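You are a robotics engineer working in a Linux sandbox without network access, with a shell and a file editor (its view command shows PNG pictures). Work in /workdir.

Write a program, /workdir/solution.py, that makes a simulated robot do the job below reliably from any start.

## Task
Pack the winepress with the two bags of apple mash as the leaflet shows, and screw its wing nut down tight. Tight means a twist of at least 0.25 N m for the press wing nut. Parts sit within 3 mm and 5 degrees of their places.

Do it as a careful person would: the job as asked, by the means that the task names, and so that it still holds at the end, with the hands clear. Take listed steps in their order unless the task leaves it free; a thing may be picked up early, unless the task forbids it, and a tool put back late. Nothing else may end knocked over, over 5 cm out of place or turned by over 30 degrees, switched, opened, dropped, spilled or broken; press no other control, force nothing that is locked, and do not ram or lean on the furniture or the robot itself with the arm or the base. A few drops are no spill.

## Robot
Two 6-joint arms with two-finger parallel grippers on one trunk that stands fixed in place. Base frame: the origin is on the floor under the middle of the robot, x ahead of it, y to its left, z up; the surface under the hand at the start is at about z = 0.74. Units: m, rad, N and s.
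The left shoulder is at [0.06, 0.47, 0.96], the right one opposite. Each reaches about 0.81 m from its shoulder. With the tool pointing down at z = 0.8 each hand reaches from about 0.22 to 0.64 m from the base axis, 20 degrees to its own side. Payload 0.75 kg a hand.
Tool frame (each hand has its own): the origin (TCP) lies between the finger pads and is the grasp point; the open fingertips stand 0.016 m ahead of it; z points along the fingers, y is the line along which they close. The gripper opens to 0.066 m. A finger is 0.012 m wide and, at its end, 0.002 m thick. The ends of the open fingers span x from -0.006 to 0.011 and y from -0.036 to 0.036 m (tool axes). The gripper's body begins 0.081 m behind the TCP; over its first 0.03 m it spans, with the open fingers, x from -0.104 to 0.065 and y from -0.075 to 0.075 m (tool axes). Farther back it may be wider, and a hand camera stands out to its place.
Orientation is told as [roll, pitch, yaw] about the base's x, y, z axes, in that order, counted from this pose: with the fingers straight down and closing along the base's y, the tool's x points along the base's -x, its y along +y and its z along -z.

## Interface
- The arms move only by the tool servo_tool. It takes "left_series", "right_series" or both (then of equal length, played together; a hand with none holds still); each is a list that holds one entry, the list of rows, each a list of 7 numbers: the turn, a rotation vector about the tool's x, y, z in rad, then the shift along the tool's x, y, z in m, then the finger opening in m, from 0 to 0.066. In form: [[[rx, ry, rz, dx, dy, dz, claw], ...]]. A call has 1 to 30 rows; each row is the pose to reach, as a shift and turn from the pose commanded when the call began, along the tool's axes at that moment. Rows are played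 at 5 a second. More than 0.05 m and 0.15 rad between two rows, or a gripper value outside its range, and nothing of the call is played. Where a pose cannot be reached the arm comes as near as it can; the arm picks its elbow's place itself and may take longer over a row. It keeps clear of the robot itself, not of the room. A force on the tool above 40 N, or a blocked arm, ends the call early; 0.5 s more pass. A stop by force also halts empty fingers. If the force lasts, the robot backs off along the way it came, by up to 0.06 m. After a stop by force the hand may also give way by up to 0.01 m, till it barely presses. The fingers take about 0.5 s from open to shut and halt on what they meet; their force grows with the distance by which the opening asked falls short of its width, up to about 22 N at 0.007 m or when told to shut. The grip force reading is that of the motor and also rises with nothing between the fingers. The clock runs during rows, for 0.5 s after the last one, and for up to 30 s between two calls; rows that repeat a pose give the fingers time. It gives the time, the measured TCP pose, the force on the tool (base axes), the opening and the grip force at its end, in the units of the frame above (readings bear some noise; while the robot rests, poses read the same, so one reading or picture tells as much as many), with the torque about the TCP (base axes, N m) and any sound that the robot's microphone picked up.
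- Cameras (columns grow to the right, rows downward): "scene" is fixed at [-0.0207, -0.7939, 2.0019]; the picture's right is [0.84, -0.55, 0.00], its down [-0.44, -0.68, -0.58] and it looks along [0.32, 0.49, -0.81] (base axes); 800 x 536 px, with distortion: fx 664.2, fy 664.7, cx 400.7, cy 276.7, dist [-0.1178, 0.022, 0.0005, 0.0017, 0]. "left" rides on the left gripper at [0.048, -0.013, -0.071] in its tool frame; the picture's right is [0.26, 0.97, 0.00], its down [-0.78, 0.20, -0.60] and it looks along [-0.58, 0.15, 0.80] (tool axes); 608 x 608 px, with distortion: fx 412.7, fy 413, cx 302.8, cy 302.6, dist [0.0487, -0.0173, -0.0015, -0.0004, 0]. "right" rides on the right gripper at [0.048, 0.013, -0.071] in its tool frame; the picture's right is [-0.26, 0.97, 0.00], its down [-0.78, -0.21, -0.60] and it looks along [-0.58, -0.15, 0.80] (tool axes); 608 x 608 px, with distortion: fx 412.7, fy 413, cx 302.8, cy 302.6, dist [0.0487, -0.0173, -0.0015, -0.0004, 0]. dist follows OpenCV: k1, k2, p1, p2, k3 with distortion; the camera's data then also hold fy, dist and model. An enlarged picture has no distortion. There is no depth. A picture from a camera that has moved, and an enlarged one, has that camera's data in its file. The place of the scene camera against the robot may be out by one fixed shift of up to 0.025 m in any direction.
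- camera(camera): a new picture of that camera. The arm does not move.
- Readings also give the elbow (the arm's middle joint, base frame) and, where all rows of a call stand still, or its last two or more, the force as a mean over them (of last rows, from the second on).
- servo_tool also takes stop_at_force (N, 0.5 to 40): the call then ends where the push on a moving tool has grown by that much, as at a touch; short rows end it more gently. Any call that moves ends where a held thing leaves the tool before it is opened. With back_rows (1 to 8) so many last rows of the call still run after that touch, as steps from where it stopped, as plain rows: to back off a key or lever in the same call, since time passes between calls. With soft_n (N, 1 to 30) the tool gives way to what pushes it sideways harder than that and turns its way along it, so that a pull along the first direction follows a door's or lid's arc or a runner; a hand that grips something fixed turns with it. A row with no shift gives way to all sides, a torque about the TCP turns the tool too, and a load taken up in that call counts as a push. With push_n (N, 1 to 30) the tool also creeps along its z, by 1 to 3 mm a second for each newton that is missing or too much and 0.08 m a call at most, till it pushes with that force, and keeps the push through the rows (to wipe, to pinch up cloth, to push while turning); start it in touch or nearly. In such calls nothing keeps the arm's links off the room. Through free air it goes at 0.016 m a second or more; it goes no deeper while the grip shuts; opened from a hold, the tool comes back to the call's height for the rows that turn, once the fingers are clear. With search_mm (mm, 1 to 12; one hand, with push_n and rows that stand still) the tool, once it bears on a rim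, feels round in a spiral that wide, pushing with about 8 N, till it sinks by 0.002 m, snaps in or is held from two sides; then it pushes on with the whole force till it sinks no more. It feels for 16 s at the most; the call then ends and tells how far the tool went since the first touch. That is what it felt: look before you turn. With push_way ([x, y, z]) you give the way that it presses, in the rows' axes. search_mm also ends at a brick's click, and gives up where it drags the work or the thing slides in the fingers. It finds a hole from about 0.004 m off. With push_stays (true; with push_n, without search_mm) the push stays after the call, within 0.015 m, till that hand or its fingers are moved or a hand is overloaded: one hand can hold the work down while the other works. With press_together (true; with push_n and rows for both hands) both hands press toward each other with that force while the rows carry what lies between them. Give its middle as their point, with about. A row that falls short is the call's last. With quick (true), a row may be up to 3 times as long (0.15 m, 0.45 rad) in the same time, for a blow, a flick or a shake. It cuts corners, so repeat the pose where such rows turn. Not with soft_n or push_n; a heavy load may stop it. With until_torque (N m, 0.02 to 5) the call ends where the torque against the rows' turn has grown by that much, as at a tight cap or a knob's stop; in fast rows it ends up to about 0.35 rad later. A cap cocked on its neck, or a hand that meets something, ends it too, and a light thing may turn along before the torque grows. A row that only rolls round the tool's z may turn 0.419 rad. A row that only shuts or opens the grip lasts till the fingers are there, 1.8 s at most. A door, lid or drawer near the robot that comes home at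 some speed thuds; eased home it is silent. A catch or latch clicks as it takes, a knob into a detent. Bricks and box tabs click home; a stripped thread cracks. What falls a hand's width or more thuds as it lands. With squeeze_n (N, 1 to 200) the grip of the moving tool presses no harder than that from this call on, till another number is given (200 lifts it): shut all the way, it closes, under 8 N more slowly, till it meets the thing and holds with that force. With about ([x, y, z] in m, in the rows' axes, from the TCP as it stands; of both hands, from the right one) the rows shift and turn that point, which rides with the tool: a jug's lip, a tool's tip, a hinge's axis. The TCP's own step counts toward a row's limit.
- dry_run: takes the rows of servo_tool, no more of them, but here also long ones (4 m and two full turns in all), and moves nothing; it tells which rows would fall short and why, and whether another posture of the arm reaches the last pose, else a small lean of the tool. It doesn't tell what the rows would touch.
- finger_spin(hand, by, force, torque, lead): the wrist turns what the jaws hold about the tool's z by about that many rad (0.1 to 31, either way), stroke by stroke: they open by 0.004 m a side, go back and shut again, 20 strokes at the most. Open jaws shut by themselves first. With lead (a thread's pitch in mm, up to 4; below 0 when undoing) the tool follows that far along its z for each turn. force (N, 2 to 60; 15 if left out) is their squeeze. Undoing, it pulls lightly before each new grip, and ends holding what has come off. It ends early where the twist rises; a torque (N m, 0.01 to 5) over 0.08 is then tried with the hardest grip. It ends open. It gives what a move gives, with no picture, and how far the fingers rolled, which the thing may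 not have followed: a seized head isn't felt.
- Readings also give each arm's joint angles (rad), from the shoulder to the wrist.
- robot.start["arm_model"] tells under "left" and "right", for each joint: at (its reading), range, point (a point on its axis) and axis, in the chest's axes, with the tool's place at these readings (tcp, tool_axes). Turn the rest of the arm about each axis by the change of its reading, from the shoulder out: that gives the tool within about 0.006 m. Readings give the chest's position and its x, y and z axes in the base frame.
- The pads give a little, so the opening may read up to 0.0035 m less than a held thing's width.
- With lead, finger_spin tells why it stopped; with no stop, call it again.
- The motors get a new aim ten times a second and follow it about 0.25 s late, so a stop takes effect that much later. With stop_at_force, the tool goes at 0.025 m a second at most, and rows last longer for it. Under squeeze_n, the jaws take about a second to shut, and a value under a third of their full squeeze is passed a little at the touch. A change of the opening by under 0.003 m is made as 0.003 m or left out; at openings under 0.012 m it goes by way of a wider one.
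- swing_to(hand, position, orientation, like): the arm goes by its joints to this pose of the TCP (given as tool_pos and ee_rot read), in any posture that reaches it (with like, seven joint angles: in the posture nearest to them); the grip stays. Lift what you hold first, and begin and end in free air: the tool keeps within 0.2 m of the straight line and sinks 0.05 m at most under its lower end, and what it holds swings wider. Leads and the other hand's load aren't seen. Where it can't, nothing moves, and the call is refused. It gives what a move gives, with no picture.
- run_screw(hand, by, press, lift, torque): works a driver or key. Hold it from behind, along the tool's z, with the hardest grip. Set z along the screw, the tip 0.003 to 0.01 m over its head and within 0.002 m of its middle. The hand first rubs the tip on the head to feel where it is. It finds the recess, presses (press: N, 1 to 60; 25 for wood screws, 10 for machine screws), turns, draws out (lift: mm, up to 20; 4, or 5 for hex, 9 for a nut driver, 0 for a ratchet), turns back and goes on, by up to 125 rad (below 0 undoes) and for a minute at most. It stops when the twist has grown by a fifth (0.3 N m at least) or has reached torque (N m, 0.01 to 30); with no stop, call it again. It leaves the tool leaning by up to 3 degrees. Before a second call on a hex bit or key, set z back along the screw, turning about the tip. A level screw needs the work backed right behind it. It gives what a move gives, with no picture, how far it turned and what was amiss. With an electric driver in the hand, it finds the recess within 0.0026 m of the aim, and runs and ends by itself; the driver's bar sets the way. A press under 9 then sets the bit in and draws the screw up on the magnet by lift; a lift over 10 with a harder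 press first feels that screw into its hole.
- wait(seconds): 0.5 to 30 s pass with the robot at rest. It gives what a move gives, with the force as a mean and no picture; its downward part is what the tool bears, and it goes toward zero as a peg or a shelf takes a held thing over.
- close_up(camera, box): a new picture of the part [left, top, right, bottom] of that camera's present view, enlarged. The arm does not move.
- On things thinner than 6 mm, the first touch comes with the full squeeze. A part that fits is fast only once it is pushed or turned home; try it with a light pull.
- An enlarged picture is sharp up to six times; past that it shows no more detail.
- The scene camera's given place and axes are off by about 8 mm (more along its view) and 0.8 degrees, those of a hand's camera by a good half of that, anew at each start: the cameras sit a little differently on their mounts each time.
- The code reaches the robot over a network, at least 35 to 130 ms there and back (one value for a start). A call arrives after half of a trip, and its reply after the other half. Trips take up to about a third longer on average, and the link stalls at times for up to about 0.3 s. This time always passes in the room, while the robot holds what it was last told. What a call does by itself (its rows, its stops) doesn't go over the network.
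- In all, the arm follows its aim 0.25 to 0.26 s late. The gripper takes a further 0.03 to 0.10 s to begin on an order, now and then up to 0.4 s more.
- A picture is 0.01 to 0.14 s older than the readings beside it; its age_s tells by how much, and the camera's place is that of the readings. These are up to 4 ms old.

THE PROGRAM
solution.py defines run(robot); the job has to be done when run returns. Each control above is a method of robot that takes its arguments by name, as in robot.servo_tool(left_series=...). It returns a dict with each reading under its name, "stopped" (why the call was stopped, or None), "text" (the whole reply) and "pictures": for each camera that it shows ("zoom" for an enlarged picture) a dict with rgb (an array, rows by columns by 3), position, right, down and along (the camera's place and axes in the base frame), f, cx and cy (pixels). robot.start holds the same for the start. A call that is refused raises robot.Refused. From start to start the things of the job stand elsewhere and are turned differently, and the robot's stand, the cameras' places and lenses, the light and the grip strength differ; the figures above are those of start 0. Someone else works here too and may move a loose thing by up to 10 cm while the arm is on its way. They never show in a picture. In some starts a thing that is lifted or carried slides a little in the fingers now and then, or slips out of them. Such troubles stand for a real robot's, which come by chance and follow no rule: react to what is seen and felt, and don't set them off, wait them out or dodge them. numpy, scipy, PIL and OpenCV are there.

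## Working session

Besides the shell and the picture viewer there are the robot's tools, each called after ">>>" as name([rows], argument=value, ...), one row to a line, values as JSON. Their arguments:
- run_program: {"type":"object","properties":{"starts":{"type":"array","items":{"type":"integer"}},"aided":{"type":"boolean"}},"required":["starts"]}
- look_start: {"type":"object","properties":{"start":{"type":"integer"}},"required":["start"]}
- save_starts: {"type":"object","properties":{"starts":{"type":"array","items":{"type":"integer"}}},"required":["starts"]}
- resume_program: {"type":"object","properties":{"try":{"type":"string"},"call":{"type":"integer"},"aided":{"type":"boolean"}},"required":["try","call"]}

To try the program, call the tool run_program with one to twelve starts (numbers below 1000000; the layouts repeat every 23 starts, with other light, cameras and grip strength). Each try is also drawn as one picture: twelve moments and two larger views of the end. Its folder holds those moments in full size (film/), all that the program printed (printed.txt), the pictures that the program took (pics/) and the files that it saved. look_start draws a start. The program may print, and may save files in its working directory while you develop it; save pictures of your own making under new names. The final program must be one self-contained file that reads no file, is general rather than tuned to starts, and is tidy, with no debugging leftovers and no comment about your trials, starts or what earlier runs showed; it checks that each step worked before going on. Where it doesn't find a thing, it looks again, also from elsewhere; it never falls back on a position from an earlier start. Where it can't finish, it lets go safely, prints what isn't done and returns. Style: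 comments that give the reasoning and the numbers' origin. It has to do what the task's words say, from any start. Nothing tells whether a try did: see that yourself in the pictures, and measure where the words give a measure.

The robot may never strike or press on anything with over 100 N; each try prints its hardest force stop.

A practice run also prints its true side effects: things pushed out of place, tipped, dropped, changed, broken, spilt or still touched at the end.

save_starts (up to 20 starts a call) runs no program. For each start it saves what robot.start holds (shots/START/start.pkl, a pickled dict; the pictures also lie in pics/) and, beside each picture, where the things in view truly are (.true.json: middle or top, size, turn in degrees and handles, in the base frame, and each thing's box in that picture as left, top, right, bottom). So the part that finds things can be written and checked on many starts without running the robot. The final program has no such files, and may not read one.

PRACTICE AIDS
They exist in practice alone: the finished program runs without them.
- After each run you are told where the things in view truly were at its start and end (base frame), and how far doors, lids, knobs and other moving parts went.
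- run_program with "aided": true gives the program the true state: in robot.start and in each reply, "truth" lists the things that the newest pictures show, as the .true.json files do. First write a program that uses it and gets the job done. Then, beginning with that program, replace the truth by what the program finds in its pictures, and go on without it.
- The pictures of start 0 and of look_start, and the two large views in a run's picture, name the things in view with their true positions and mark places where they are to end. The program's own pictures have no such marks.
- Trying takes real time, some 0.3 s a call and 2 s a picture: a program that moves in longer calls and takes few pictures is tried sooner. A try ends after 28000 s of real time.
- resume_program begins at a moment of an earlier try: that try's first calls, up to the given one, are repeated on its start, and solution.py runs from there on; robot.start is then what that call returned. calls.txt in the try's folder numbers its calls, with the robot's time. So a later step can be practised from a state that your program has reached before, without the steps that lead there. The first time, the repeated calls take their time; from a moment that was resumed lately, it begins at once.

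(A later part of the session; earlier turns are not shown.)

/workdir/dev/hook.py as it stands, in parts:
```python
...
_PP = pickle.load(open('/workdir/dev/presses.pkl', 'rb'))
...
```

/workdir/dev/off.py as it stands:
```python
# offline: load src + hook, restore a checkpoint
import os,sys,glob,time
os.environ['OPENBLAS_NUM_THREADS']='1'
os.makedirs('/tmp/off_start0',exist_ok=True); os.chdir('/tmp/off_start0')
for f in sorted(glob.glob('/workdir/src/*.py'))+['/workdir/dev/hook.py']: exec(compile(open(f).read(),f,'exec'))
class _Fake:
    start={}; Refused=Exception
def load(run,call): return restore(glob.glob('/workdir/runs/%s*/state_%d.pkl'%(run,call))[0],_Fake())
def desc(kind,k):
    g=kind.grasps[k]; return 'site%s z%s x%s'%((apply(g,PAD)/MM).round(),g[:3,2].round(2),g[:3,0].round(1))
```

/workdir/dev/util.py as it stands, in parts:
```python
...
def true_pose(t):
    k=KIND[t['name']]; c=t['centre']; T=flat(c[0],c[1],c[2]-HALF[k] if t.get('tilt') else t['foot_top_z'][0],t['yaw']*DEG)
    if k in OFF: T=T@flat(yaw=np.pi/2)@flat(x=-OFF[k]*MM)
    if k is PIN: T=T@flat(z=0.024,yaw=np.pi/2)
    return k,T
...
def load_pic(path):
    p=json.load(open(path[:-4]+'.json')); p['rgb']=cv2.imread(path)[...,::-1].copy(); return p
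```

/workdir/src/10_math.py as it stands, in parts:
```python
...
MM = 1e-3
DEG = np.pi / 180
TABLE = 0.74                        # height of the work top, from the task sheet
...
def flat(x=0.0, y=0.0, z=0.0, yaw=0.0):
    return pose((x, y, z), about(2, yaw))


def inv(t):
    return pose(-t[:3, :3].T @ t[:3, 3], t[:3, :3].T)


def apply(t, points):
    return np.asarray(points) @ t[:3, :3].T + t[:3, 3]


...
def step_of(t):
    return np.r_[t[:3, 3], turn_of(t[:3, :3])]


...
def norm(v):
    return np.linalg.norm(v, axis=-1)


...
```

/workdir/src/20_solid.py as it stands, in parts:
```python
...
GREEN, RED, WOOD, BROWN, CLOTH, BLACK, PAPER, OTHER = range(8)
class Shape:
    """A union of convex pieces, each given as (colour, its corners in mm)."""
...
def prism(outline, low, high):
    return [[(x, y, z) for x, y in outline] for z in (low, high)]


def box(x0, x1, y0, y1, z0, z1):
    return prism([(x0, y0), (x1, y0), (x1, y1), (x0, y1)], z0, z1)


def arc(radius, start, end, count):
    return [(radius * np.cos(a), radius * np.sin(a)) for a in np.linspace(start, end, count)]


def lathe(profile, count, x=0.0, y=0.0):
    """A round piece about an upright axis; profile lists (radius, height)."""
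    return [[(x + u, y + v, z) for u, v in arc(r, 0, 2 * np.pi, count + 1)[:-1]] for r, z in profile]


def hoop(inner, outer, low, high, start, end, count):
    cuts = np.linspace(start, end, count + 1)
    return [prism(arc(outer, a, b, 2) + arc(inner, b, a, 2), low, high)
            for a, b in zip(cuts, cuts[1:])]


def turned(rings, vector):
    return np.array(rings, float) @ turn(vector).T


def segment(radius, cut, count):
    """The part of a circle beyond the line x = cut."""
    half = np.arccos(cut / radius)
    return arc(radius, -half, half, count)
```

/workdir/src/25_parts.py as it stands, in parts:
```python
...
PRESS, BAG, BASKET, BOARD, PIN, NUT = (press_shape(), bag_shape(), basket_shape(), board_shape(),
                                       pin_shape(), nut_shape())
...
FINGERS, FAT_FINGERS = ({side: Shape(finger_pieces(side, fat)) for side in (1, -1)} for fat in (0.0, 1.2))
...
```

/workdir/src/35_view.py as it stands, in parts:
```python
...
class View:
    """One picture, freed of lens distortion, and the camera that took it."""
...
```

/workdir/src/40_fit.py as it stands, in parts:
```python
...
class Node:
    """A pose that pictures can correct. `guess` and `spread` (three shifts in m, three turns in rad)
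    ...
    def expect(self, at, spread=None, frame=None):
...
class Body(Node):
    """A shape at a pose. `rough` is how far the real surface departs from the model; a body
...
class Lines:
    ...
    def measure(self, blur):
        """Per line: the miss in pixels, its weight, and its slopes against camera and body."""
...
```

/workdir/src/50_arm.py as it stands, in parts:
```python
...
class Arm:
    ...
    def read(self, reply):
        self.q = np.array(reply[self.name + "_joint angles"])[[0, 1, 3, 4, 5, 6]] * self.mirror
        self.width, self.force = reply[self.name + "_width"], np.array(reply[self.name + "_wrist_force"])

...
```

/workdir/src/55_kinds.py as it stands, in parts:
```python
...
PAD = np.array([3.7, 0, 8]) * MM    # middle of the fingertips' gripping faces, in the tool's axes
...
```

View /tmp/m.png

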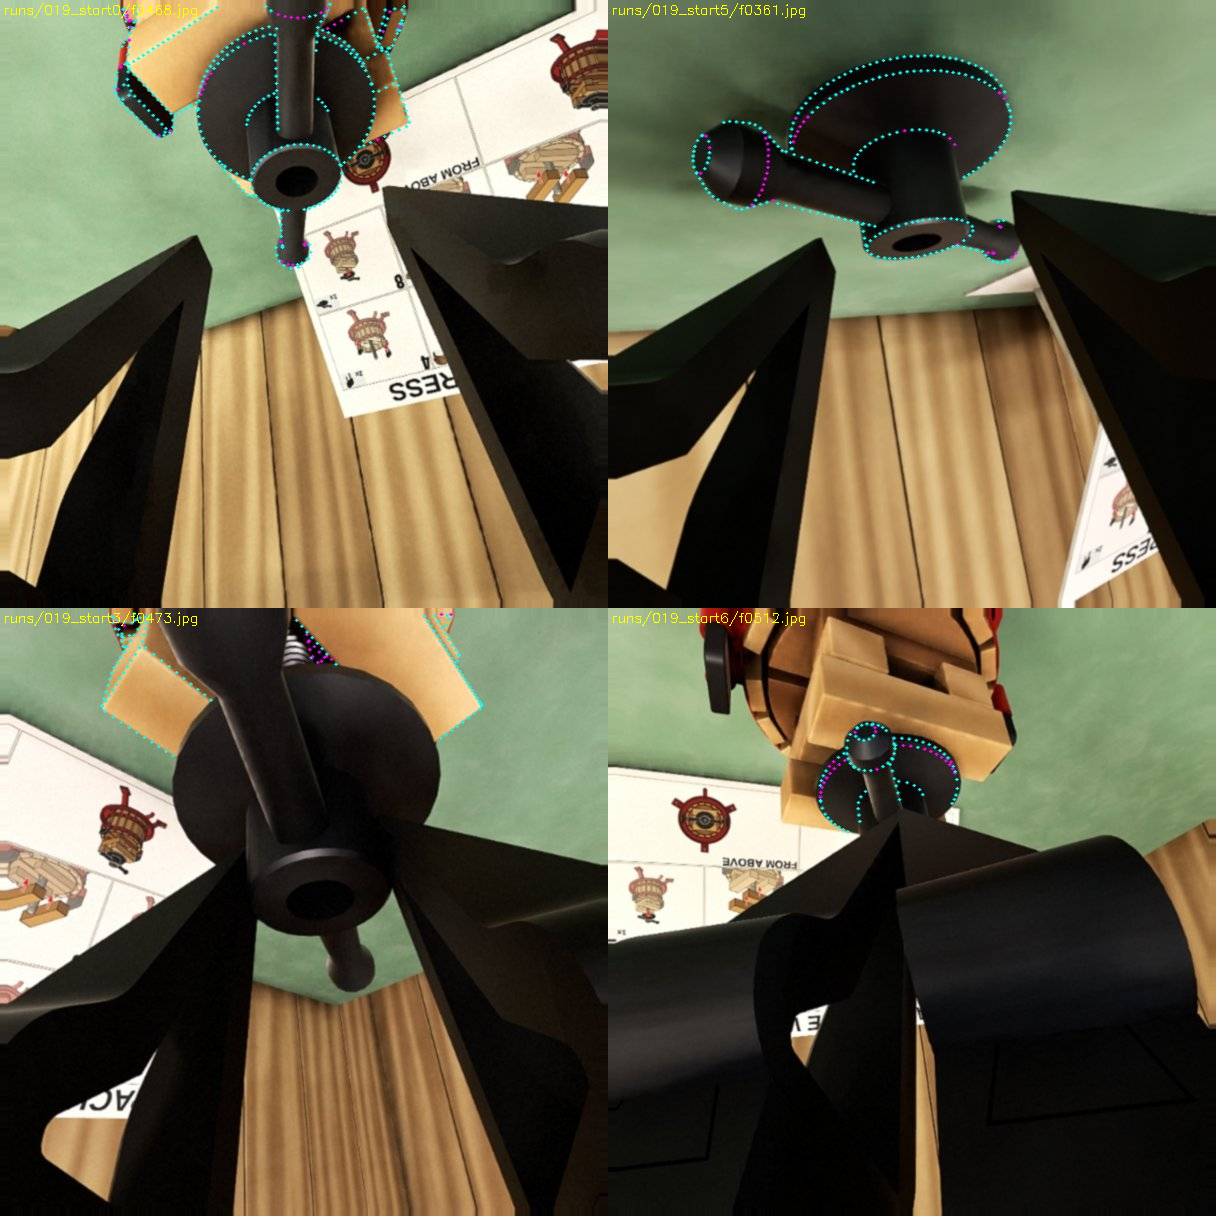

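```bash
cd /workdir && cat > dev/shapes_p.py <<'EOF'
P0=dict(dish=86.5,dishlo=52,floor=55,platr=55,platz=60.5,platr2=52.2,platz2=64,ribw=2,ribz=68,ribz2=72,ribl=80,spr=6.8,spz=223,spr2=4.8,spz2=225,
 rimi=85,rimo=90,rimlo=55,rimhi=70,legw=8.2,leg0=88.4,leg1=100,leg2=52,leg3=74,foot0=85,foot1=121.6,footw=12.3,footz=5.5,sp0=-108,spw=6,sp1=47,sp2=59,sq0=-119,sq1=-107,sq2=38,sq3=52,
 g0r=46.5,g0c=12,g1r=50.7,g1c=9.5,g1z=6,g2r=50.7,g2c=9.7,g2z=61,g3r=49,g3c=11,g3z=65.5,g4r=44,g4c=15,g4z=68,gy=0,gyaw=0,gsy=1,
 sti=57.3,sto=64.9,stw=9.2,stz=90,sta=75.1,hi=66,ho=67.2,h0=15.8,h1=30.5,h2=72,h3=87,ha=85.9,sor=6.9,so0=70.5,so1=90.5,sox=10.6,soy=75.5,
 bc=2,bn=8.8,br=54.8,bnx=8.5,bz=13.8,c0=19.3,c1=37,cy=38.8,cz=30,
 pw=16,pz=16.5,pw2=12.5,pz2=20,pt=4,pr=2.5,
 fr=34,fz=3.9,hr=15.7,hz0=7.4,hz=32.8,wr=5.4,k0=46.5,kr1=8.4,k1=52.5,kr2=7.1,k2=57.5,kr3=3.5,k3=61,wz=25.3,
 lx=42.5,ly=12,lz=22,ox=50,oy=26,oz=30)
def pieces_of(P):
    globals().update({'_'+k:v for k,v in P.items()}); S={}
    rib=[[(-_ribw,y,_floor),(_ribw,y,_floor),(_ribw,y,_ribz),(0,y,_ribz2),(-_ribw,y,_ribz)] for y in (-_ribl,_ribl)]
    p=[(RED,lathe([(_dish,_dishlo),(_dish,_floor)],24)),(RED,lathe([(_platr,_floor),(_platr,_platz),(_platr2,_platz2)],40)),(RED,rib),(BLACK,lathe([(_spr,_platz2),(_spr,_spz),(_spr2,_spz2)],16))]
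    p+=[(RED,r) for r in hoop(_rimi,_rimo,_rimlo,_rimhi,0,2*np.pi,48)]
    leg=[box(_leg0,_leg1,-_legw,_legw,_footz,0)[0],box(_leg2,_leg3,-_legw,_legw,_dishlo,0)[0]]
    for a in (0,120*DEG,-120*DEG): p+=[(RED,turned(r,(0,0,a))) for r in (box(_foot0,_foot1,-_footw,_footw,0,_footz),leg)]
    S['press']=p+[(RED,box(_sp0,-89,-_spw,_spw,_sp1,_sp2)),(RED,box(_sq0,_sq1,-_spw,_spw,_sq2,_sq3))]
    lv=((_g0r,_g0c,0),(_g1r,_g1c,_g1z),(_g2r,_g2c,_g2z),(_g3r,_g3c,_g3z),(_g4r,_g4c,_g4z))
    S['apple mash bag']=[(CLOTH,turned([[(x-30,y*_gsy+_gy,z) for x,y in segment(r,c,15)] for r,c,z in lv],(0,0,_gyaw*DEG))+(30,0,0))]
    p=[(WOOD,turned(box(_sti,_sto,-_stw,_stw,0,_stz),(0,0,a))) for a in np.linspace(-_sta,_sta,8)*DEG]
    for lo,hi in ((_h0,_h1),(_h2,_h3)): p+=[(RED,r) for r in hoop(_hi,_ho,lo,hi,-_ha*DEG,_ha*DEG,16)]
    S['basket half']=p+[(RED,lathe([(_sor,_so0),(_sor,_so1)],16,_sox,s*_soy)) for s in (1,-1)]
    a0=np.arcsin(_bn/_br); wing=[(_bc,_bn)]+arc(_br,a0,np.arccos(_bc/_br),9)
    S['press board']=[(BROWN,prism(o,0,_bz)) for o in (wing,[(x,-y) for x,y in wing],[(_bnx,_bn),(_bnx,-_bn)]+arc(_br,-a0,a0,3))]+[(BROWN,box(_c0,_c1,-_cy,_cy,_bz,_cz))]
    head=[(-_pw,0),(_pw,0),(_pw,_pz),(_pw2,_pz2),(-_pw2,_pz2),(-_pw,_pz)]
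    S['locking pin']=[(BLACK,[[(x,y,z) for x,z in head] for y in (-_pt,_pt)])]+[(BLACK,lathe([(_pr,-24),(_pr,0)],12,s*_sox,0)) for s in (1,-1)]
    p=[lathe([(_fr,0),(_fr,_fz),(_hr,_hz0)],32),lathe([(_hr,_hz0),(_hr,_hz)],24)]
    for pr in ([(_wr,10),(_wr,_k0+1)],[(_wr,_k0),(_kr1,_k1),(_kr2,_k2),(_kr3,_k3)]): p+=[turned(lathe(pr,12),(0,s*np.pi/2,0))+(0,0,_wz) for s in (1,-1)]
    S['press wing nut']=[(BLACK,r) for r in p]
    S['press block']=[(WOOD,box(-_lx,_lx,-_ly,_ly,0,_lz))]; S['pin holder']=[(WOOD,box(-_ox,_ox,-_oy,_oy,0,_oz))]
    return S
def corners_of(P): return {k:np.vstack([np.reshape(p,(-1,3)) for _,p in v])*MM for k,v in pieces_of(P).items()}
EOF
cat > dev/ba.py <<'EOF'
exec(open('/workdir/dev/off.py').read()); exec(open('/workdir/dev/shapes_p.py').read()); os.chdir('/workdir')
fit=_fit
import multiprocessing as mp
def data(dirs,every):
    out=[]
    for d in dirs:
        s=int(d.split('start')[-1]); V,_=pickle.load(open(d+'/views.pkl','rb')); px,py=_PP[s%23] if s%23 in _PP else np.round(V[0]['press'][:2,3]/.05)*.05
        for v in V[::every]:
            f='%s/pics/%03d_%s.png'%(d,v['call'],v['arm'])
            if os.path.exists(f) and v['call']>14: out.append((f,v,flat(px,py,TABLE)))
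    return out
def one(job):
    f,v,press=job; W=press@inv(v['press']); cam=Node(W@v['view']); view=View(load_pic(f),cam)
    cam.expect(W@v['tool']@v['mount'],np.array([3*MM]*3+[.5*DEG]*3)); cam.pose=W@v['view']
    view.riders=[Body(FAT_FINGERS[s],inv(v['mount'])@flat(y=s*v['width']/2)) for s in (1,-1)]; view.gain=view.focal*MM/.14
    bodies=[Body(SH['press'],press,rough=.3*MM)]; names=['press']; held=apply(W@v['tool'],PAD)
    for t in v['truth']:
        if t['name'] not in KIND: continue
        k,T=true_pose(t); ok=not t.get('tilt') and not (v['load'] and norm(np.array(t['centre'])-held)<.075 and v['load'].split()[-1] in t['name'])
        if not ok and v['load'] and norm(np.array(t['centre'])-held)<.075: view.blockers.append(Body(k,W@v['tool']@v['grip'])); continue
        if ok: bodies.append(Body(SH[t['name']],T,np.array([.4*MM,.4*MM,.25*MM,.05*DEG,.05*DEG,.3*DEG]),rough=(.7 if k is BAG else .3)*MM)); names.append(t['name'])
    try: L=fit([view],bodies,(6,3,1.5))[0]
    except ValueError: return None
    miss,w,Jc,Jb=L.measure(1.0)
    if len(miss)<60 or (L.match>.5).mean()<.55: return None
    nodes=[cam]+bodies[1:]; n=6*len(nodes); J=np.zeros((len(miss),n+len(KEYS)+1)); J[:,:6]=Jc
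    for i,b in enumerate(bodies):
        m=L.body==i
        if i: J[m,6*i:6*i+6]=Jb[m]
        e=b.shape.edges[L.edge[m]]; D=DC[names[i]]
        J[m,n:-1]=np.einsum('nk,pnk->np',Jb[m,:3],D[:,e[:,0]]*(1-L.share[m])[:,None]+D[:,e[:,1]]*L.share[m][:,None])
    g=view.rgb.mean(2); pa,pb=(np.clip(np.round(L.pixel+s*2.5*L.normal).astype(int),0,607) for s in (-1,1)); a,b=g[pa[:,1],pa[:,0]],g[pb[:,1],pb[:,0]]
    J[:,-1]=(a-b)/(a+b+10); miss=miss-J[:,-1]*BIAS
    H=J.T@(J*w[:,None]); r=J.T@(w*miss)
    for i,x in enumerate(nodes):
        s=slice(6*i,6*i+6); H[s,s]+=x.root.T@x.root; r[s]+=x.root.T@x.root@step_of(inv(x.pose)@x.guess)
    K=H[n:,:n]@np.linalg.inv(H[:n,:n])
    return H[n:,n:]-K@H[:n,n:], r[n:]-K@r[:n], [(nm,(L.body==i).sum(),(L.match[L.body==i]>.5).sum(),(w*miss**2)[L.body==i].sum(),w[L.body==i].sum()) for i,nm in enumerate(names)]
if __name__=='__main__':
    jobs=data(sys.argv[3:],int(sys.argv[2])); print(len(jobs),'views')
    P=dict(P0); BIAS=0.
    if os.path.exists('dev/par3.pkl'): Q,BIAS=pickle.load(open('dev/par3.pkl','rb')); P.update({k:v for k,v in Q.items() if k in P})
    KEYS=list(P)
    for it in range(int(sys.argv[1])):
        SH={k:Shape(v) for k,v in pieces_of(P).items()}; C=corners_of(P); Cs=[corners_of({**P,k:P[k]+1e-3}) for k in KEYS]
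        DC={n:np.array([(c[n]-C[n])/1e-3 for c in Cs]) for n in C}
        with mp.Pool(2) as pool: R=[r for r in pool.map(one,jobs,8) if r]
        sp=np.array([.03 if k=='gsy' else 1. for k in KEYS]+[1.]); x0=np.array([P0[k]-P[k] for k in KEYS]+[-BIAS])
        H=sum(r[0] for r in R)/3+np.diag(1/sp**2); g=sum(r[1] for r in R)/3+x0/sp**2; dx=np.linalg.solve(H,g); sd=np.sqrt(np.diag(np.linalg.inv(H)))
        P={k:P[k]+d for k,d in zip(KEYS,dx)}; BIAS+=dx[-1]; pickle.dump((P,BIAS),open('dev/par3.pkl','wb'))
        print(len(R),'bias %.2f'%BIAS,'; '.join('%s %.2f %.2f'%(n.split()[-1],a[1]/a[0],np.sqrt(a[2]/a[3])) for n in SH for a in [sum(np.array(x[1:]) for r in R for x in r[2] if x[0]==n)]),flush=True)
    print(' '.join('%s=%.2f%s'%(k,P[k],'(%+.1f)'%(P[k]-P0[k]) if abs(P[k]-P0[k])>.35 else '')+('?' if s>.3 else '') for k,s in zip(KEYS,sd)))
EOF
time python3 dev/ba.py 4 2 runs/019_start{0,1,3,5,6}
```

```text
128 views
2 bias -0.10 press 0.67 0.68; bag nan nan; half 0.83 0.73; board 0.73 0.83; pin 0.90 1.28; nut 0.86 0.85; block 0.84 0.92; holder nan nan
2 bias -0.07 press 0.67 0.61; bag nan nan; half 0.84 0.66; board 0.72 0.79; pin 0.88 1.01; nut 0.88 0.64; block 0.87 0.78; holder nan nan
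2 bias -0.05 press 0.70 0.60; bag nan nan; half 0.84 0.63; board 0.73 0.82; pin 0.87 0.87; nut 0.91 0.60; block 0.87 0.77; holder nan nan
2 bias -0.07 press 0.69 0.59; bag nan nan; half 0.84 0.60; board 0.75 0.85; pin 0.89 0.82; nut 0.91 0.59; block 0.87 0.77; holder nan nan
dish=86.50? dishlo=52.00? floor=55.00? platr=55.00? platz=60.50? platr2=52.20? platz2=64.00? ribw=1.94? ribz=68.00? ribz2=71.99? ribl=80.00? spr=6.65 spz=222.97? spr2=4.88? spz2=224.94? rimi=85.02? rimo=90.05? rimlo=55.04? rimhi=69.98? legw=8.20? leg0=88.40? leg1=100.00? leg2=52.00? leg3=74.00? foot0=85.00? foot1=121.37? footw=12.44? footz=5.42? sp0=-108.00? spw=6.00? sp1=47.00? sp2=59.00? sq0=-119.00? sq1=-107.00? sq2=38.00? sq3=52.00? g0r=46.50? g0c=12.00? g1r=50.70? g1c=9.50? g1z=6.00? g2r=50.70? g2c=9.70? g2z=61.00? g3r=49.00? g3c=11.00? g3z=65.50? g4r=44.00? g4c=15.00? g4z=68.00? gy=0.00? gyaw=0.00? gsy=1.00 sti=57.35? sto=64.86? stw=9.10? stz=90.11? sta=74.98? hi=65.89? ho=67.28? h0=15.80? h1=30.50? h2=71.99? h3=86.88? ha=85.90? sor=6.91? so0=70.50? so1=90.47? sox=10.77? soy=75.40? bc=1.84? bn=8.66? br=54.88? bnx=8.27? bz=13.76? c0=19.69(+0.4)? c1=37.22? cy=38.70? cz=30.07? pw=15.89? pz=16.53? pw2=12.31? pz2=20.22? pt=3.60(-0.4) pr=2.50? fr=34.03? fz=3.91? hr=15.59? hz0=7.40? hz=33.19(+0.4)? wr=5.12? k0=46.50? kr1=8.39? k1=52.50? kr2=7.09? k2=57.50? kr3=3.50? k3=61.00? wz=25.13? lx=42.55? ly=11.35(-0.6)? lz=21.96? ox=50.00? oy=26.00? oz=30.00?/workdir/dev/ba.py:51: RuntimeWarning: invalid value encountered in scalar divide
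  print(len(R),'bias %.2f'%BIAS,'; '.join('%s %.2f %.2f'%(n.split()[-1],a[1]/a[0],np.sqrt(a[2]/a[3])) for n in SH for a in [sum(np.array(x[1:]) for r in R for x in r[2] if x[0]==n)]),flush=True)

real	0m35.273s
user	1m5.258s
sys	0m0.464s
```

```bash
cd /workdir && ls runs/019_start1/pics/*.png | wc -l; ls runs/019_start1/pics | grep png | sed 's/.png//' | tr '\n' ' ' | cut -c1-900; echo; grep -n "camera\|close_up" runs/019_start1/calls.txt | head -40 | cut -d' ' -f1 | cut -d: -f2 | tr '\n' ' '; python3 - <<'EOF'
exec(open('/workdir/dev/off.py').read())
V,_=pickle.load(open('/workdir/runs/019_start1/views.pkl','rb')); print(len(V),[v['call'] for v in V[:30]])
EOF
```

```text
238
000_left 000_right 000_scene 006_scene 007_zoom 008_zoom 009_zoom 010_zoom 013_left 015_left 018_left 022_left 024_left 027_left 031_left 035_left 040_left 045_right 048_right 050_right 056_right 060_right 066_right 071_right 075_right 080_right 083_scene 085_right 092_right 095_right 098_right 103_right 1046_right 1048_right 1050_scene 105_right 108_right 110_right 117_right 123_right 129_right 131_right 134_right 136_right 137_scene 140_left 147_left 153_left 159_left 162_left 166_left 169_left 172_left 178_left 185_left 191_left 194_left 197_left 199_left 200_scene 204_right 211_right 217_right 220_right 224_right 227_right 232_right 239_right 245_right 248_right 250_right 253_right 255_right 256_scene 260_left 265_left 270_left 273_left 279_left 284_left 285_scene 288_right 291_right 297_right 306_right 313_right 319_right 325_right 332_right 336_right 342_right 344_right 347_right 3

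5 6 7 8 9 11 13 15 18 20 22 25 28 31 35 37 39 43 46 50 54 57 61 63 65 71 74 77 81 83 86 88 94 100 105 107 110 112 113 116 213 [11, 13, 15, 18, 20, 22, 25, 28, 31, 35, 37, 39, 43, 46, 50, 54, 57, 61, 65, 71, 74, 77, 81, 83, 86, 88, 94, 100, 105, 107]
```

```bash
cd /workdir && python3 - <<'EOF'
import sys; sys.path.insert(0,'/workdir/tools'); from ed import *
cut('dev/ba.py',"        for v in V[::every]:","    return out","""        F=sorted([f for f in glob.glob(d+'/pics/*.png') if f.endswith(('left.png','right.png')) and '/000_' not in f],key=lambda f:int(f.split('/')[-1].split('_')[0])); assert len(F)==len(V),(len(F),len(V))
        out+=[(f,v,flat(px,py,TABLE)) for f,v in list(zip(F,V))[2::every]]
""")
EOF
rm dev/par3.pkl; time python3 dev/ba.py 4 2 runs/019_start{0,1,3,5,6}
```

```text
581 views
519 bias -0.03 press 0.78 0.82; bag 0.82 1.35; half 0.83 0.70; board 0.75 0.71; pin 0.83 0.93; nut 0.89 0.67; block 0.93 0.65; holder 0.97 0.40
519 bias -0.06 press 0.78 0.86; bag 0.83 1.23; half 0.83 0.66; board 0.75 0.68; pin 0.84 0.75; nut 0.89 0.63; block 0.93 0.56; holder 0.97 0.38
523 bias -0.07 press 0.78 0.87; bag 0.83 1.19; half 0.83 0.64; board 0.74 0.68; pin 0.85 0.72; nut 0.93 0.58; block 0.93 0.55; holder 0.97 0.38
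524 bias -0.07 press 0.77 0.82; bag 0.83 1.19; half 0.83 0.64; board 0.74 0.67; pin 0.85 0.70; nut 0.93 0.56; block 0.93 0.55; holder 0.97 0.38
dish=83.79(-2.7) dishlo=49.60(-2.4) floor=55.52(+0.5) platr=54.87 platz=60.58 platr2=52.02 platz2=64.24 ribw=1.70 ribz=67.63(-0.4)? ribz2=72.34 ribl=80.06 spr=6.76 spz=224.63(+1.6) spr2=5.21(+0.4) spz2=226.89(+1.9) rimi=84.70 rimo=89.85 rimlo=54.69 rimhi=70.09 legw=8.08 leg0=88.05? leg1=99.97 leg2=50.77(-1.2)? leg3=74.04? foot0=84.93 foot1=121.38 footw=12.50 footz=5.31 sp0=-107.50(+0.5) spw=5.26(-0.7) sp1=46.75 sp2=57.29(-1.7) sq0=-116.87(+2.1) sq1=-107.19 sq2=37.63(-0.4) sq3=50.85(-1.2) g0r=46.63? g0c=13.09(+1.1)? g1r=51.62(+0.9) g1c=10.97(+1.5) g1z=6.28? g2r=52.16(+1.5) g2c=9.79 g2z=59.60(-1.4)? g3r=50.12(+1.1) g3c=11.40(+0.4) g3z=65.56 g4r=44.17? g4c=13.96(-1.0)? g4z=68.40(+0.4)? gy=-0.19 gyaw=-0.07 gsy=0.98 sti=57.37 sto=65.03 stw=9.14 stz=89.55(-0.5) sta=75.02 hi=65.88 ho=67.50 h0=15.80 h1=30.01(-0.5) h2=71.94 h3=86.01(-1.0) ha=85.78 sor=6.86 so0=69.99(-0.5) so1=90.03(-0.5) sox=10.75 soy=75.48 bc=2.04 bn=8.71 br=55.13 bnx=8.94(+0.4) bz=13.25(-0.5) c0=19.60 c1=37.17 cy=38.91 cz=29.23(-0.8) pw=15.78 pz=16.53 pw2=12.00(-0.5) pz2=19.73 pt=3.63(-0.4) pr=2.05(-0.4)? fr=34.10 fz=3.77 hr=15.61 hz0=7.28 hz=33.38(+0.6) wr=5.41 k0=45.93(-0.6)? kr1=7.91(-0.5) k1=51.45(-1.1)? kr2=8.00(+0.9) k2=57.01(-0.5) kr3=3.97(+0.5) k3=61.02 wz=24.85(-0.4) lx=42.27 ly=11.86 lz=21.26(-0.7) ox=49.80 oy=25.92 oz=29.83
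real	2m49.313s
user	5m30.369s
sys	0m1.616s
```

```bash
cd /workdir && ls && wc -l src/*.py dev/*.py tools/* && mkdir -p bak/04 && cp -r src dev/*.py bak/04/ && cat src/10_math.py src/20_solid.py src/25_parts.py
```

```text
bak
dev
pics
runs
shots
solution.py
src
start0
tools
v
    85 src/10_math.py
   103 src/20_solid.py
    86 src/25_parts.py
    96 src/35_view.py
   210 src/40_fit.py
    88 src/45_search.py
   234 src/50_arm.py
    92 src/55_kinds.py
   119 src/60_room.py
   162 src/65_plan.py
   256 src/70_bench.py
   100 src/75_crank.py
   236 src/80_job.py
    23 dev/armfit.py
    51 dev/ba.py
    36 dev/base0.py
    23 dev/cam0.py
     6 dev/env.py
     5 dev/exp_cal.py
    22 dev/exp_nut.py
    37 dev/exp_run.py
    16 dev/exp_tuck.py
   159 dev/hook.py
    53 dev/kin0.py
    10 dev/off.py
    32 dev/plan_dry.py
    31 dev/shapes_p.py
    24 dev/survey_test.py
    16 dev/top.py
    35 dev/util.py
     3 tools/build.py
     7 tools/crops.py
     6 tools/ed.py
    11 tools/mont.py
     3 tools/show.sh
  2476 total
from functools import lru_cache

import cv2
import numpy as np
from scipy import ndimage
from scipy.optimize import least_squares
from scipy.spatial import ConvexHull
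from scipy.spatial.transform import Rotation

MM = 1e-3
DEG = np.pi / 180
TABLE = 0.74                        # height of the work top, from the task sheet
UP = np.array([0.0, 0.0, 1.0])


# ---------------------------------------------------------------- poses (4 x 4 matrices)

def turn(vector):
    return cv2.Rodrigues(np.asarray(vector, float))[0]


def turn_of(rot):
    return Rotation.from_matrix(rot).as_rotvec()


def about(axis, angle):
    """Rotations about x, y or z (axis 0, 1, 2) for an array of angles."""
    out, i, j = np.zeros(np.shape(angle) + (3, 3)), (axis + 1) % 3, (axis + 2) % 3
    out[..., axis, axis] = 1
    out[..., i, i] = out[..., j, j] = np.cos(angle)
    out[..., j, i], out[..., i, j] = np.sin(angle), -np.sin(angle)
    return out


def pose(at=(0, 0, 0), rot=np.eye(3)):
    out = np.zeros(np.shape(at)[:-1] + (4, 4))
    out[..., :3, :3], out[..., :3, 3], out[..., 3, 3] = rot, at, 1
    return out


def flat(x=0.0, y=0.0, z=0.0, yaw=0.0):
    return pose((x, y, z), about(2, yaw))


def inv(t):
    return pose(-t[:3, :3].T @ t[:3, 3], t[:3, :3].T)


def apply(t, points):
    return np.asarray(points) @ t[:3, :3].T + t[:3, 3]


def step(six):
    """The pose for a shift (first three numbers) and a rotation vector (last three)."""
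    return pose(six[:3], turn(six[3:]))


def step_of(t):
    return np.r_[t[:3, 3], turn_of(t[:3, :3])]


def shifted(t, by):
    return pose(t[..., :3, 3] + by, t[..., :3, :3])


def yaw_of(t):
    return np.arctan2(t[1, 0] - t[0, 1], t[0, 0] + t[1, 1])


def wrap(angle, period=2 * np.pi):
    return (angle + period / 2) % period - period / 2


def norm(v):
    return np.linalg.norm(v, axis=-1)


def unit(v):
    return v / np.maximum(norm(v), 1e-12)[..., None]


def square(axes):
    """The rotation nearest to three rounded axes."""
    u, _, v = np.linalg.svd(np.array(axes, float).T)
    return u @ v


# ---------------------------------------------------------------- solids

GREEN, RED, WOOD, BROWN, CLOTH, BLACK, PAPER, OTHER = range(8)


class Shape:
    """A union of convex pieces, each given as (colour, its corners in mm)."""

    def __init__(self, pieces):
        corners, edges, sides, planes, owner = [], [], [], [], []
        for index, (_, points) in enumerate(pieces):
            points = np.reshape(points, (-1, 3)) * MM
            hull = ConvexHull(points)
            # Triangles that lie in one plane make one face, and only edges between faces are kept.
            face = (abs(hull.equations[:, None] - hull.equations).max(-1) < 1e-6).argmax(1)
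            first, face = np.unique(face, return_inverse=True)
            triangle, corner = np.nonzero(face[:, None] < face[hull.neighbors])
            edges.append(sum(map(len, corners)) + hull.simplices[triangle[:, None], (corner[:, None] + (1, 2)) % 3])
            sides.append(sum(map(len, planes)) + np.c_[face[triangle], face[hull.neighbors[triangle, corner]]])
            owner += [index] * len(triangle)
            corners.append(points)
            planes.append(hull.equations[first] * (1, 1, 1, -1))
        self.pieces = corners
        self.colour = np.array([colour for colour, _ in pieces])
        self.corners, self.planes = np.vstack(corners), np.vstack(planes)
        self.edges, self.sides, self.owner = np.vstack(edges), np.vstack(sides), np.array(owner)
        self.middles = np.array([(p.min(0) + p.max(0)) / 2 for p in corners])
        self.radii = np.array([norm(p - m).max() for p, m in zip(corners, self.middles)])
        self.middle = (self.corners.min(0) + self.corners.max(0)) / 2
        self.half = self.corners.max(0) - self.middle
        self.radius = norm(self.corners - self.middle).max()
        self.piece_planes, self.firsts = planes, np.cumsum([0] + [len(p) for p in planes[:-1]])

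    def distance(self, points):
        """A lower bound of each point's distance from the shape; below zero inside it."""
        beyond = points @ self.planes[:, :3].T.astype(np.float32) - self.planes[:, 3].astype(np.float32)
        return np.maximum.reduceat(beyond, self.firsts, axis=1).min(1)

    @lru_cache
    def cloud(self, spacing):
        """Points on the corners, edges and faces, about `spacing` apart."""
        points = [self.corners] + [np.linspace(a, b, int(norm(b - a) / spacing) + 2) for a, b in self.corners[self.edges]]
        for corners, planes in zip(self.pieces, self.piece_planes):
            grid = np.stack(np.meshgrid(*map(np.arange, corners.min(0), corners.max(0), [spacing] * 3)), -1).reshape(-1, 3)
            beyond = grid @ planes[:, :3].T - planes[:, 3]
            skin = (beyond.max(1) < 1e-6) & (beyond.max(1) > -spacing)
            points.append((grid - beyond.max(1)[:, None] * planes[beyond.argmax(1), :3])[skin])
        points = np.vstack(points)
        first = np.unique(np.round(points / spacing), axis=0, return_index=True)[1]
        return points[np.union1d(first, np.arange(len(self.corners) if len(self.corners) < 50 else 0))]

    def cast(self, origin, rays):
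        """Distance, piece and face normal at which each unit ray first meets the shape."""
        depth, piece = np.full(len(rays), np.inf), np.zeros(len(rays), int)
        normal = np.zeros((len(rays), 3))
        to = self.middles - origin
        near = (rays @ to.T) ** 2 > (to ** 2).sum(1) - self.radii ** 2
        for index in np.flatnonzero(near.any(0)):
            which, planes = np.flatnonzero(near[:, index]), self.piece_planes[index]
            slope = rays[which] @ planes[:, :3].T
            reach = (planes[:, 3] - planes[:, :3] @ origin) / np.where(slope == 0, 1e-12, slope)
            enter = np.where(slope < 0, reach, -np.inf)
            leave = np.where(slope >= 0, reach, np.inf).min(1)
            face, first = enter.argmax(1), enter.max(1)
            hit = (first < leave) & (first > 0) & (first < depth[which])
            which = which[hit]
            depth[which], piece[which], normal[which] = first[hit], index, planes[face[hit], :3]
        return depth, piece, normal


def prism(outline, low, high):
    return [[(x, y, z) for x, y in outline] for z in (low, high)]


def box(x0, x1, y0, y1, z0, z1):
    return prism([(x0, y0), (x1, y0), (x1, y1), (x0, y1)], z0, z1)


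def arc(radius, start, end, count):
    return [(radius * np.cos(a), radius * np.sin(a)) for a in np.linspace(start, end, count)]


def lathe(profile, count, x=0.0, y=0.0):
    """A round piece about an upright axis; profile lists (radius, height)."""
    return [[(x + u, y + v, z) for u, v in arc(r, 0, 2 * np.pi, count + 1)[:-1]] for r, z in profile]


def hoop(inner, outer, low, high, start, end, count):
    cuts = np.linspace(start, end, count + 1)
    return [prism(arc(outer, a, b, 2) + arc(inner, b, a, 2), low, high)
            for a, b in zip(cuts, cuts[1:])]


def turned(rings, vector):
    return np.array(rings, float) @ turn(vector).T


def segment(radius, cut, count):
    """The part of a circle beyond the line x = cut."""
    half = np.arccos(cut / radius)
    return arc(radius, -half, half, count)


# ---------------------------------------------------------------- the things (mm, measured in pictures)

def press_shape():
    """Origin on the table under the spindle, the spout towards -x, the rib along y."""
    rib = [[(-2, y, 55), (2, y, 55), (2, y, 68), (0, y, 72), (-2, y, 68)] for y in (-80, 80)]
    pieces = [(RED, lathe([(86.5, 52), (86.5, 55)], 24)),
              (RED, lathe([(55, 55), (55, 60.5), (52.2, 64)], 40)), (RED, rib),
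              (BLACK, lathe([(6.8, 64), (6.8, 223), (4.8, 225)], 16))]
    pieces += [(RED, rings) for rings in hoop(85, 90, 55, 70, 0, 2 * np.pi, 48)]
    leg = [box(88.4, 100, -8.2, 8.2, 5.5, 0)[0], box(52, 74, -8.2, 8.2, 52, 0)[0]]
    for angle in (0, 120 * DEG, -120 * DEG):
        pieces += [(RED, turned(rings, (0, 0, angle))) for rings in (box(85, 121.6, -12.3, 12.3, 0, 5.5), leg)]
    return Shape(pieces + [(RED, box(-108, -89, -6, 6, 47, 59)), (RED, box(-119, -107, -6, 6, 38, 52))])


def bag_shape():
    """As for all half-round parts: origin under the middle of the arc, which bulges along x."""
    levels = ((46.5, 12, 0), (50.7, 9.5, 6), (50.7, 9.7, 61), (49, 11, 65.5), (44, 15, 68))
    return Shape([(CLOTH, [[(x, y, z) for x, y in segment(r, cut, 15)] for r, cut, z in levels])])


def basket_shape():
    pieces = [(WOOD, turned(box(57.3, 64.9, -9.2, 9.2, 0, 90), (0, 0, a))) for a in STAVES]
    for low, high in ((15.8, 30.5), (72, 87)):
        pieces += [(RED, rings) for rings in hoop(66, 67.2, low, high, -85.9 * DEG, 85.9 * DEG, 16)]
    return Shape(pieces + [(RED, lathe([(6.9, 70.5), (6.9, 90.5)], 16, SOCKET[0], side * SOCKET[1]))
                           for side in (1, -1)])


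def board_shape():
    wing = [(2, 8.8)] + arc(54.8, 9.2 * DEG, 87.9 * DEG, 9)
    outlines = wing, [(x, -y) for x, y in wing], [(8.5, 8.8), (8.5, -8.8)] + arc(54.8, -9.2 * DEG, 9.2 * DEG, 3)
    return Shape([(BROWN, prism(outline, 0, 13.8)) for outline in outlines]
                 + [(BROWN, box(19.3, 37, -38.8, 38.8, 13.8, 30))])


def pin_shape():
    """Origin under the head, which is wide along x; the two prongs hang below."""
    head = [(-16, 0), (16, 0), (16, 16.5), (12.5, 20), (-12.5, 20), (-16, 16.5)]
    return Shape([(BLACK, [[(x, y, z) for x, z in head] for y in (-4, 4)])]
                 + [(BLACK, lathe([(2.5, -24), (2.5, 0)], 12, side * SOCKET[0], 0)) for side in (1, -1)])


def nut_shape():
    """Origin under the flange, the wings along x."""
    pieces = [lathe([(32.6, 0), (32.6, 3.9), (15.7, 7.4)], 32), lathe([(15.7, 7.4), (15.7, 32.8)], 24)]
    for profile in ([(5.4, 10), (5.4, 47.5)], [(5.4, 46.5), (8.4, 52.5), (7.1, 57.5), (3.5, 61)]):
        pieces += [turned(lathe(profile, 12), (0, side * np.pi / 2, 0)) + (0, 0, 25.3) for side in (1, -1)]
    return Shape([(BLACK, rings) for rings in pieces])


def finger_pieces(side, fat=0.0):
    """In the tool's axes, with the gripping face at y = 0, and fatter all round if asked."""
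    levels = ((-1.3, 8.7, 0, 1.7, 14), (-15.3, 16.3, 3.9, 19.5, -25), (-25, 22, 6, 24, -52))
    rings = np.array([box(x0 - fat, x1 + fat, y0 - fat, y1 + fat, z + fat, 0)[0]
                      for x0, x1, y0, y1, z in levels]) * (1, side, 1)
    return [(BLACK, rings[:2]), (BLACK, rings[1:]), (BLACK, np.array(box(-25, 31, 6, 24, -74, -42)) * (1, side, 1))]


def palm_shape(side):
    """Rail, motor, the housing behind the hand and the hand camera on its stalk."""
    boxes = ((-21, 21, -75, 75, -100, -74), (-39, 22, -30, 30, -165, -86), (-114, -39, -26, 26, -142, -96),
             (21, 65, -13 * side - 13, -13 * side + 13, -96, -73))
    return Shape([(BLACK, box(*b)) for b in boxes])


@lru_cache
def limb_shape(length):
    return Shape([(BLACK, lathe([(38, -25), (38, length / MM + 25)], 8))])


STAVES = np.linspace(-75.1, 75.1, 8) * DEG
SOCKET = (10.6, 75.5)
PRESS, BAG, BASKET, BOARD, PIN, NUT = (press_shape(), bag_shape(), basket_shape(), board_shape(),
                                       pin_shape(), nut_shape())
BLOCK = Shape([(WOOD, box(-42.5, 42.5, -12, 12, 0, 22))])
HOLDER = Shape([(WOOD, box(-50, 50, -26, 26, 0, 30))])
FULL_HOLDER = Shape([(WOOD, box(-50, 50, -26, 26, 0, 30))] + [(BLACK, box(x - 4, x + 4, -16, 16, 30, 50)) for x in (26, -26)])
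HOLES = [flat(x * MM, 0, 30 * MM, np.pi / 2) for x in (26, -26)]      # where the pins stand in their holder
FINGERS, FAT_FINGERS = ({side: Shape(finger_pieces(side, fat)) for side in (1, -1)} for fat in (0.0, 1.2))
FINGER_TIPS, FINGER_ROOTS = ({side: Shape(finger_pieces(side)[part]) for side in (1, -1)} for part in (slice(1), slice(1, 3)))
# An A3 sheet that leans back by 30 degrees, in strips so that its slope shows in the height map.
LEAFLET = Shape([(PAPER, [box(x, 151, -210, 210, z, z)[0] for x, z in ((0.577 * low, low), (0.577 * low + 25, low + 43))])
                 for low in range(0, 257, 43)])
```

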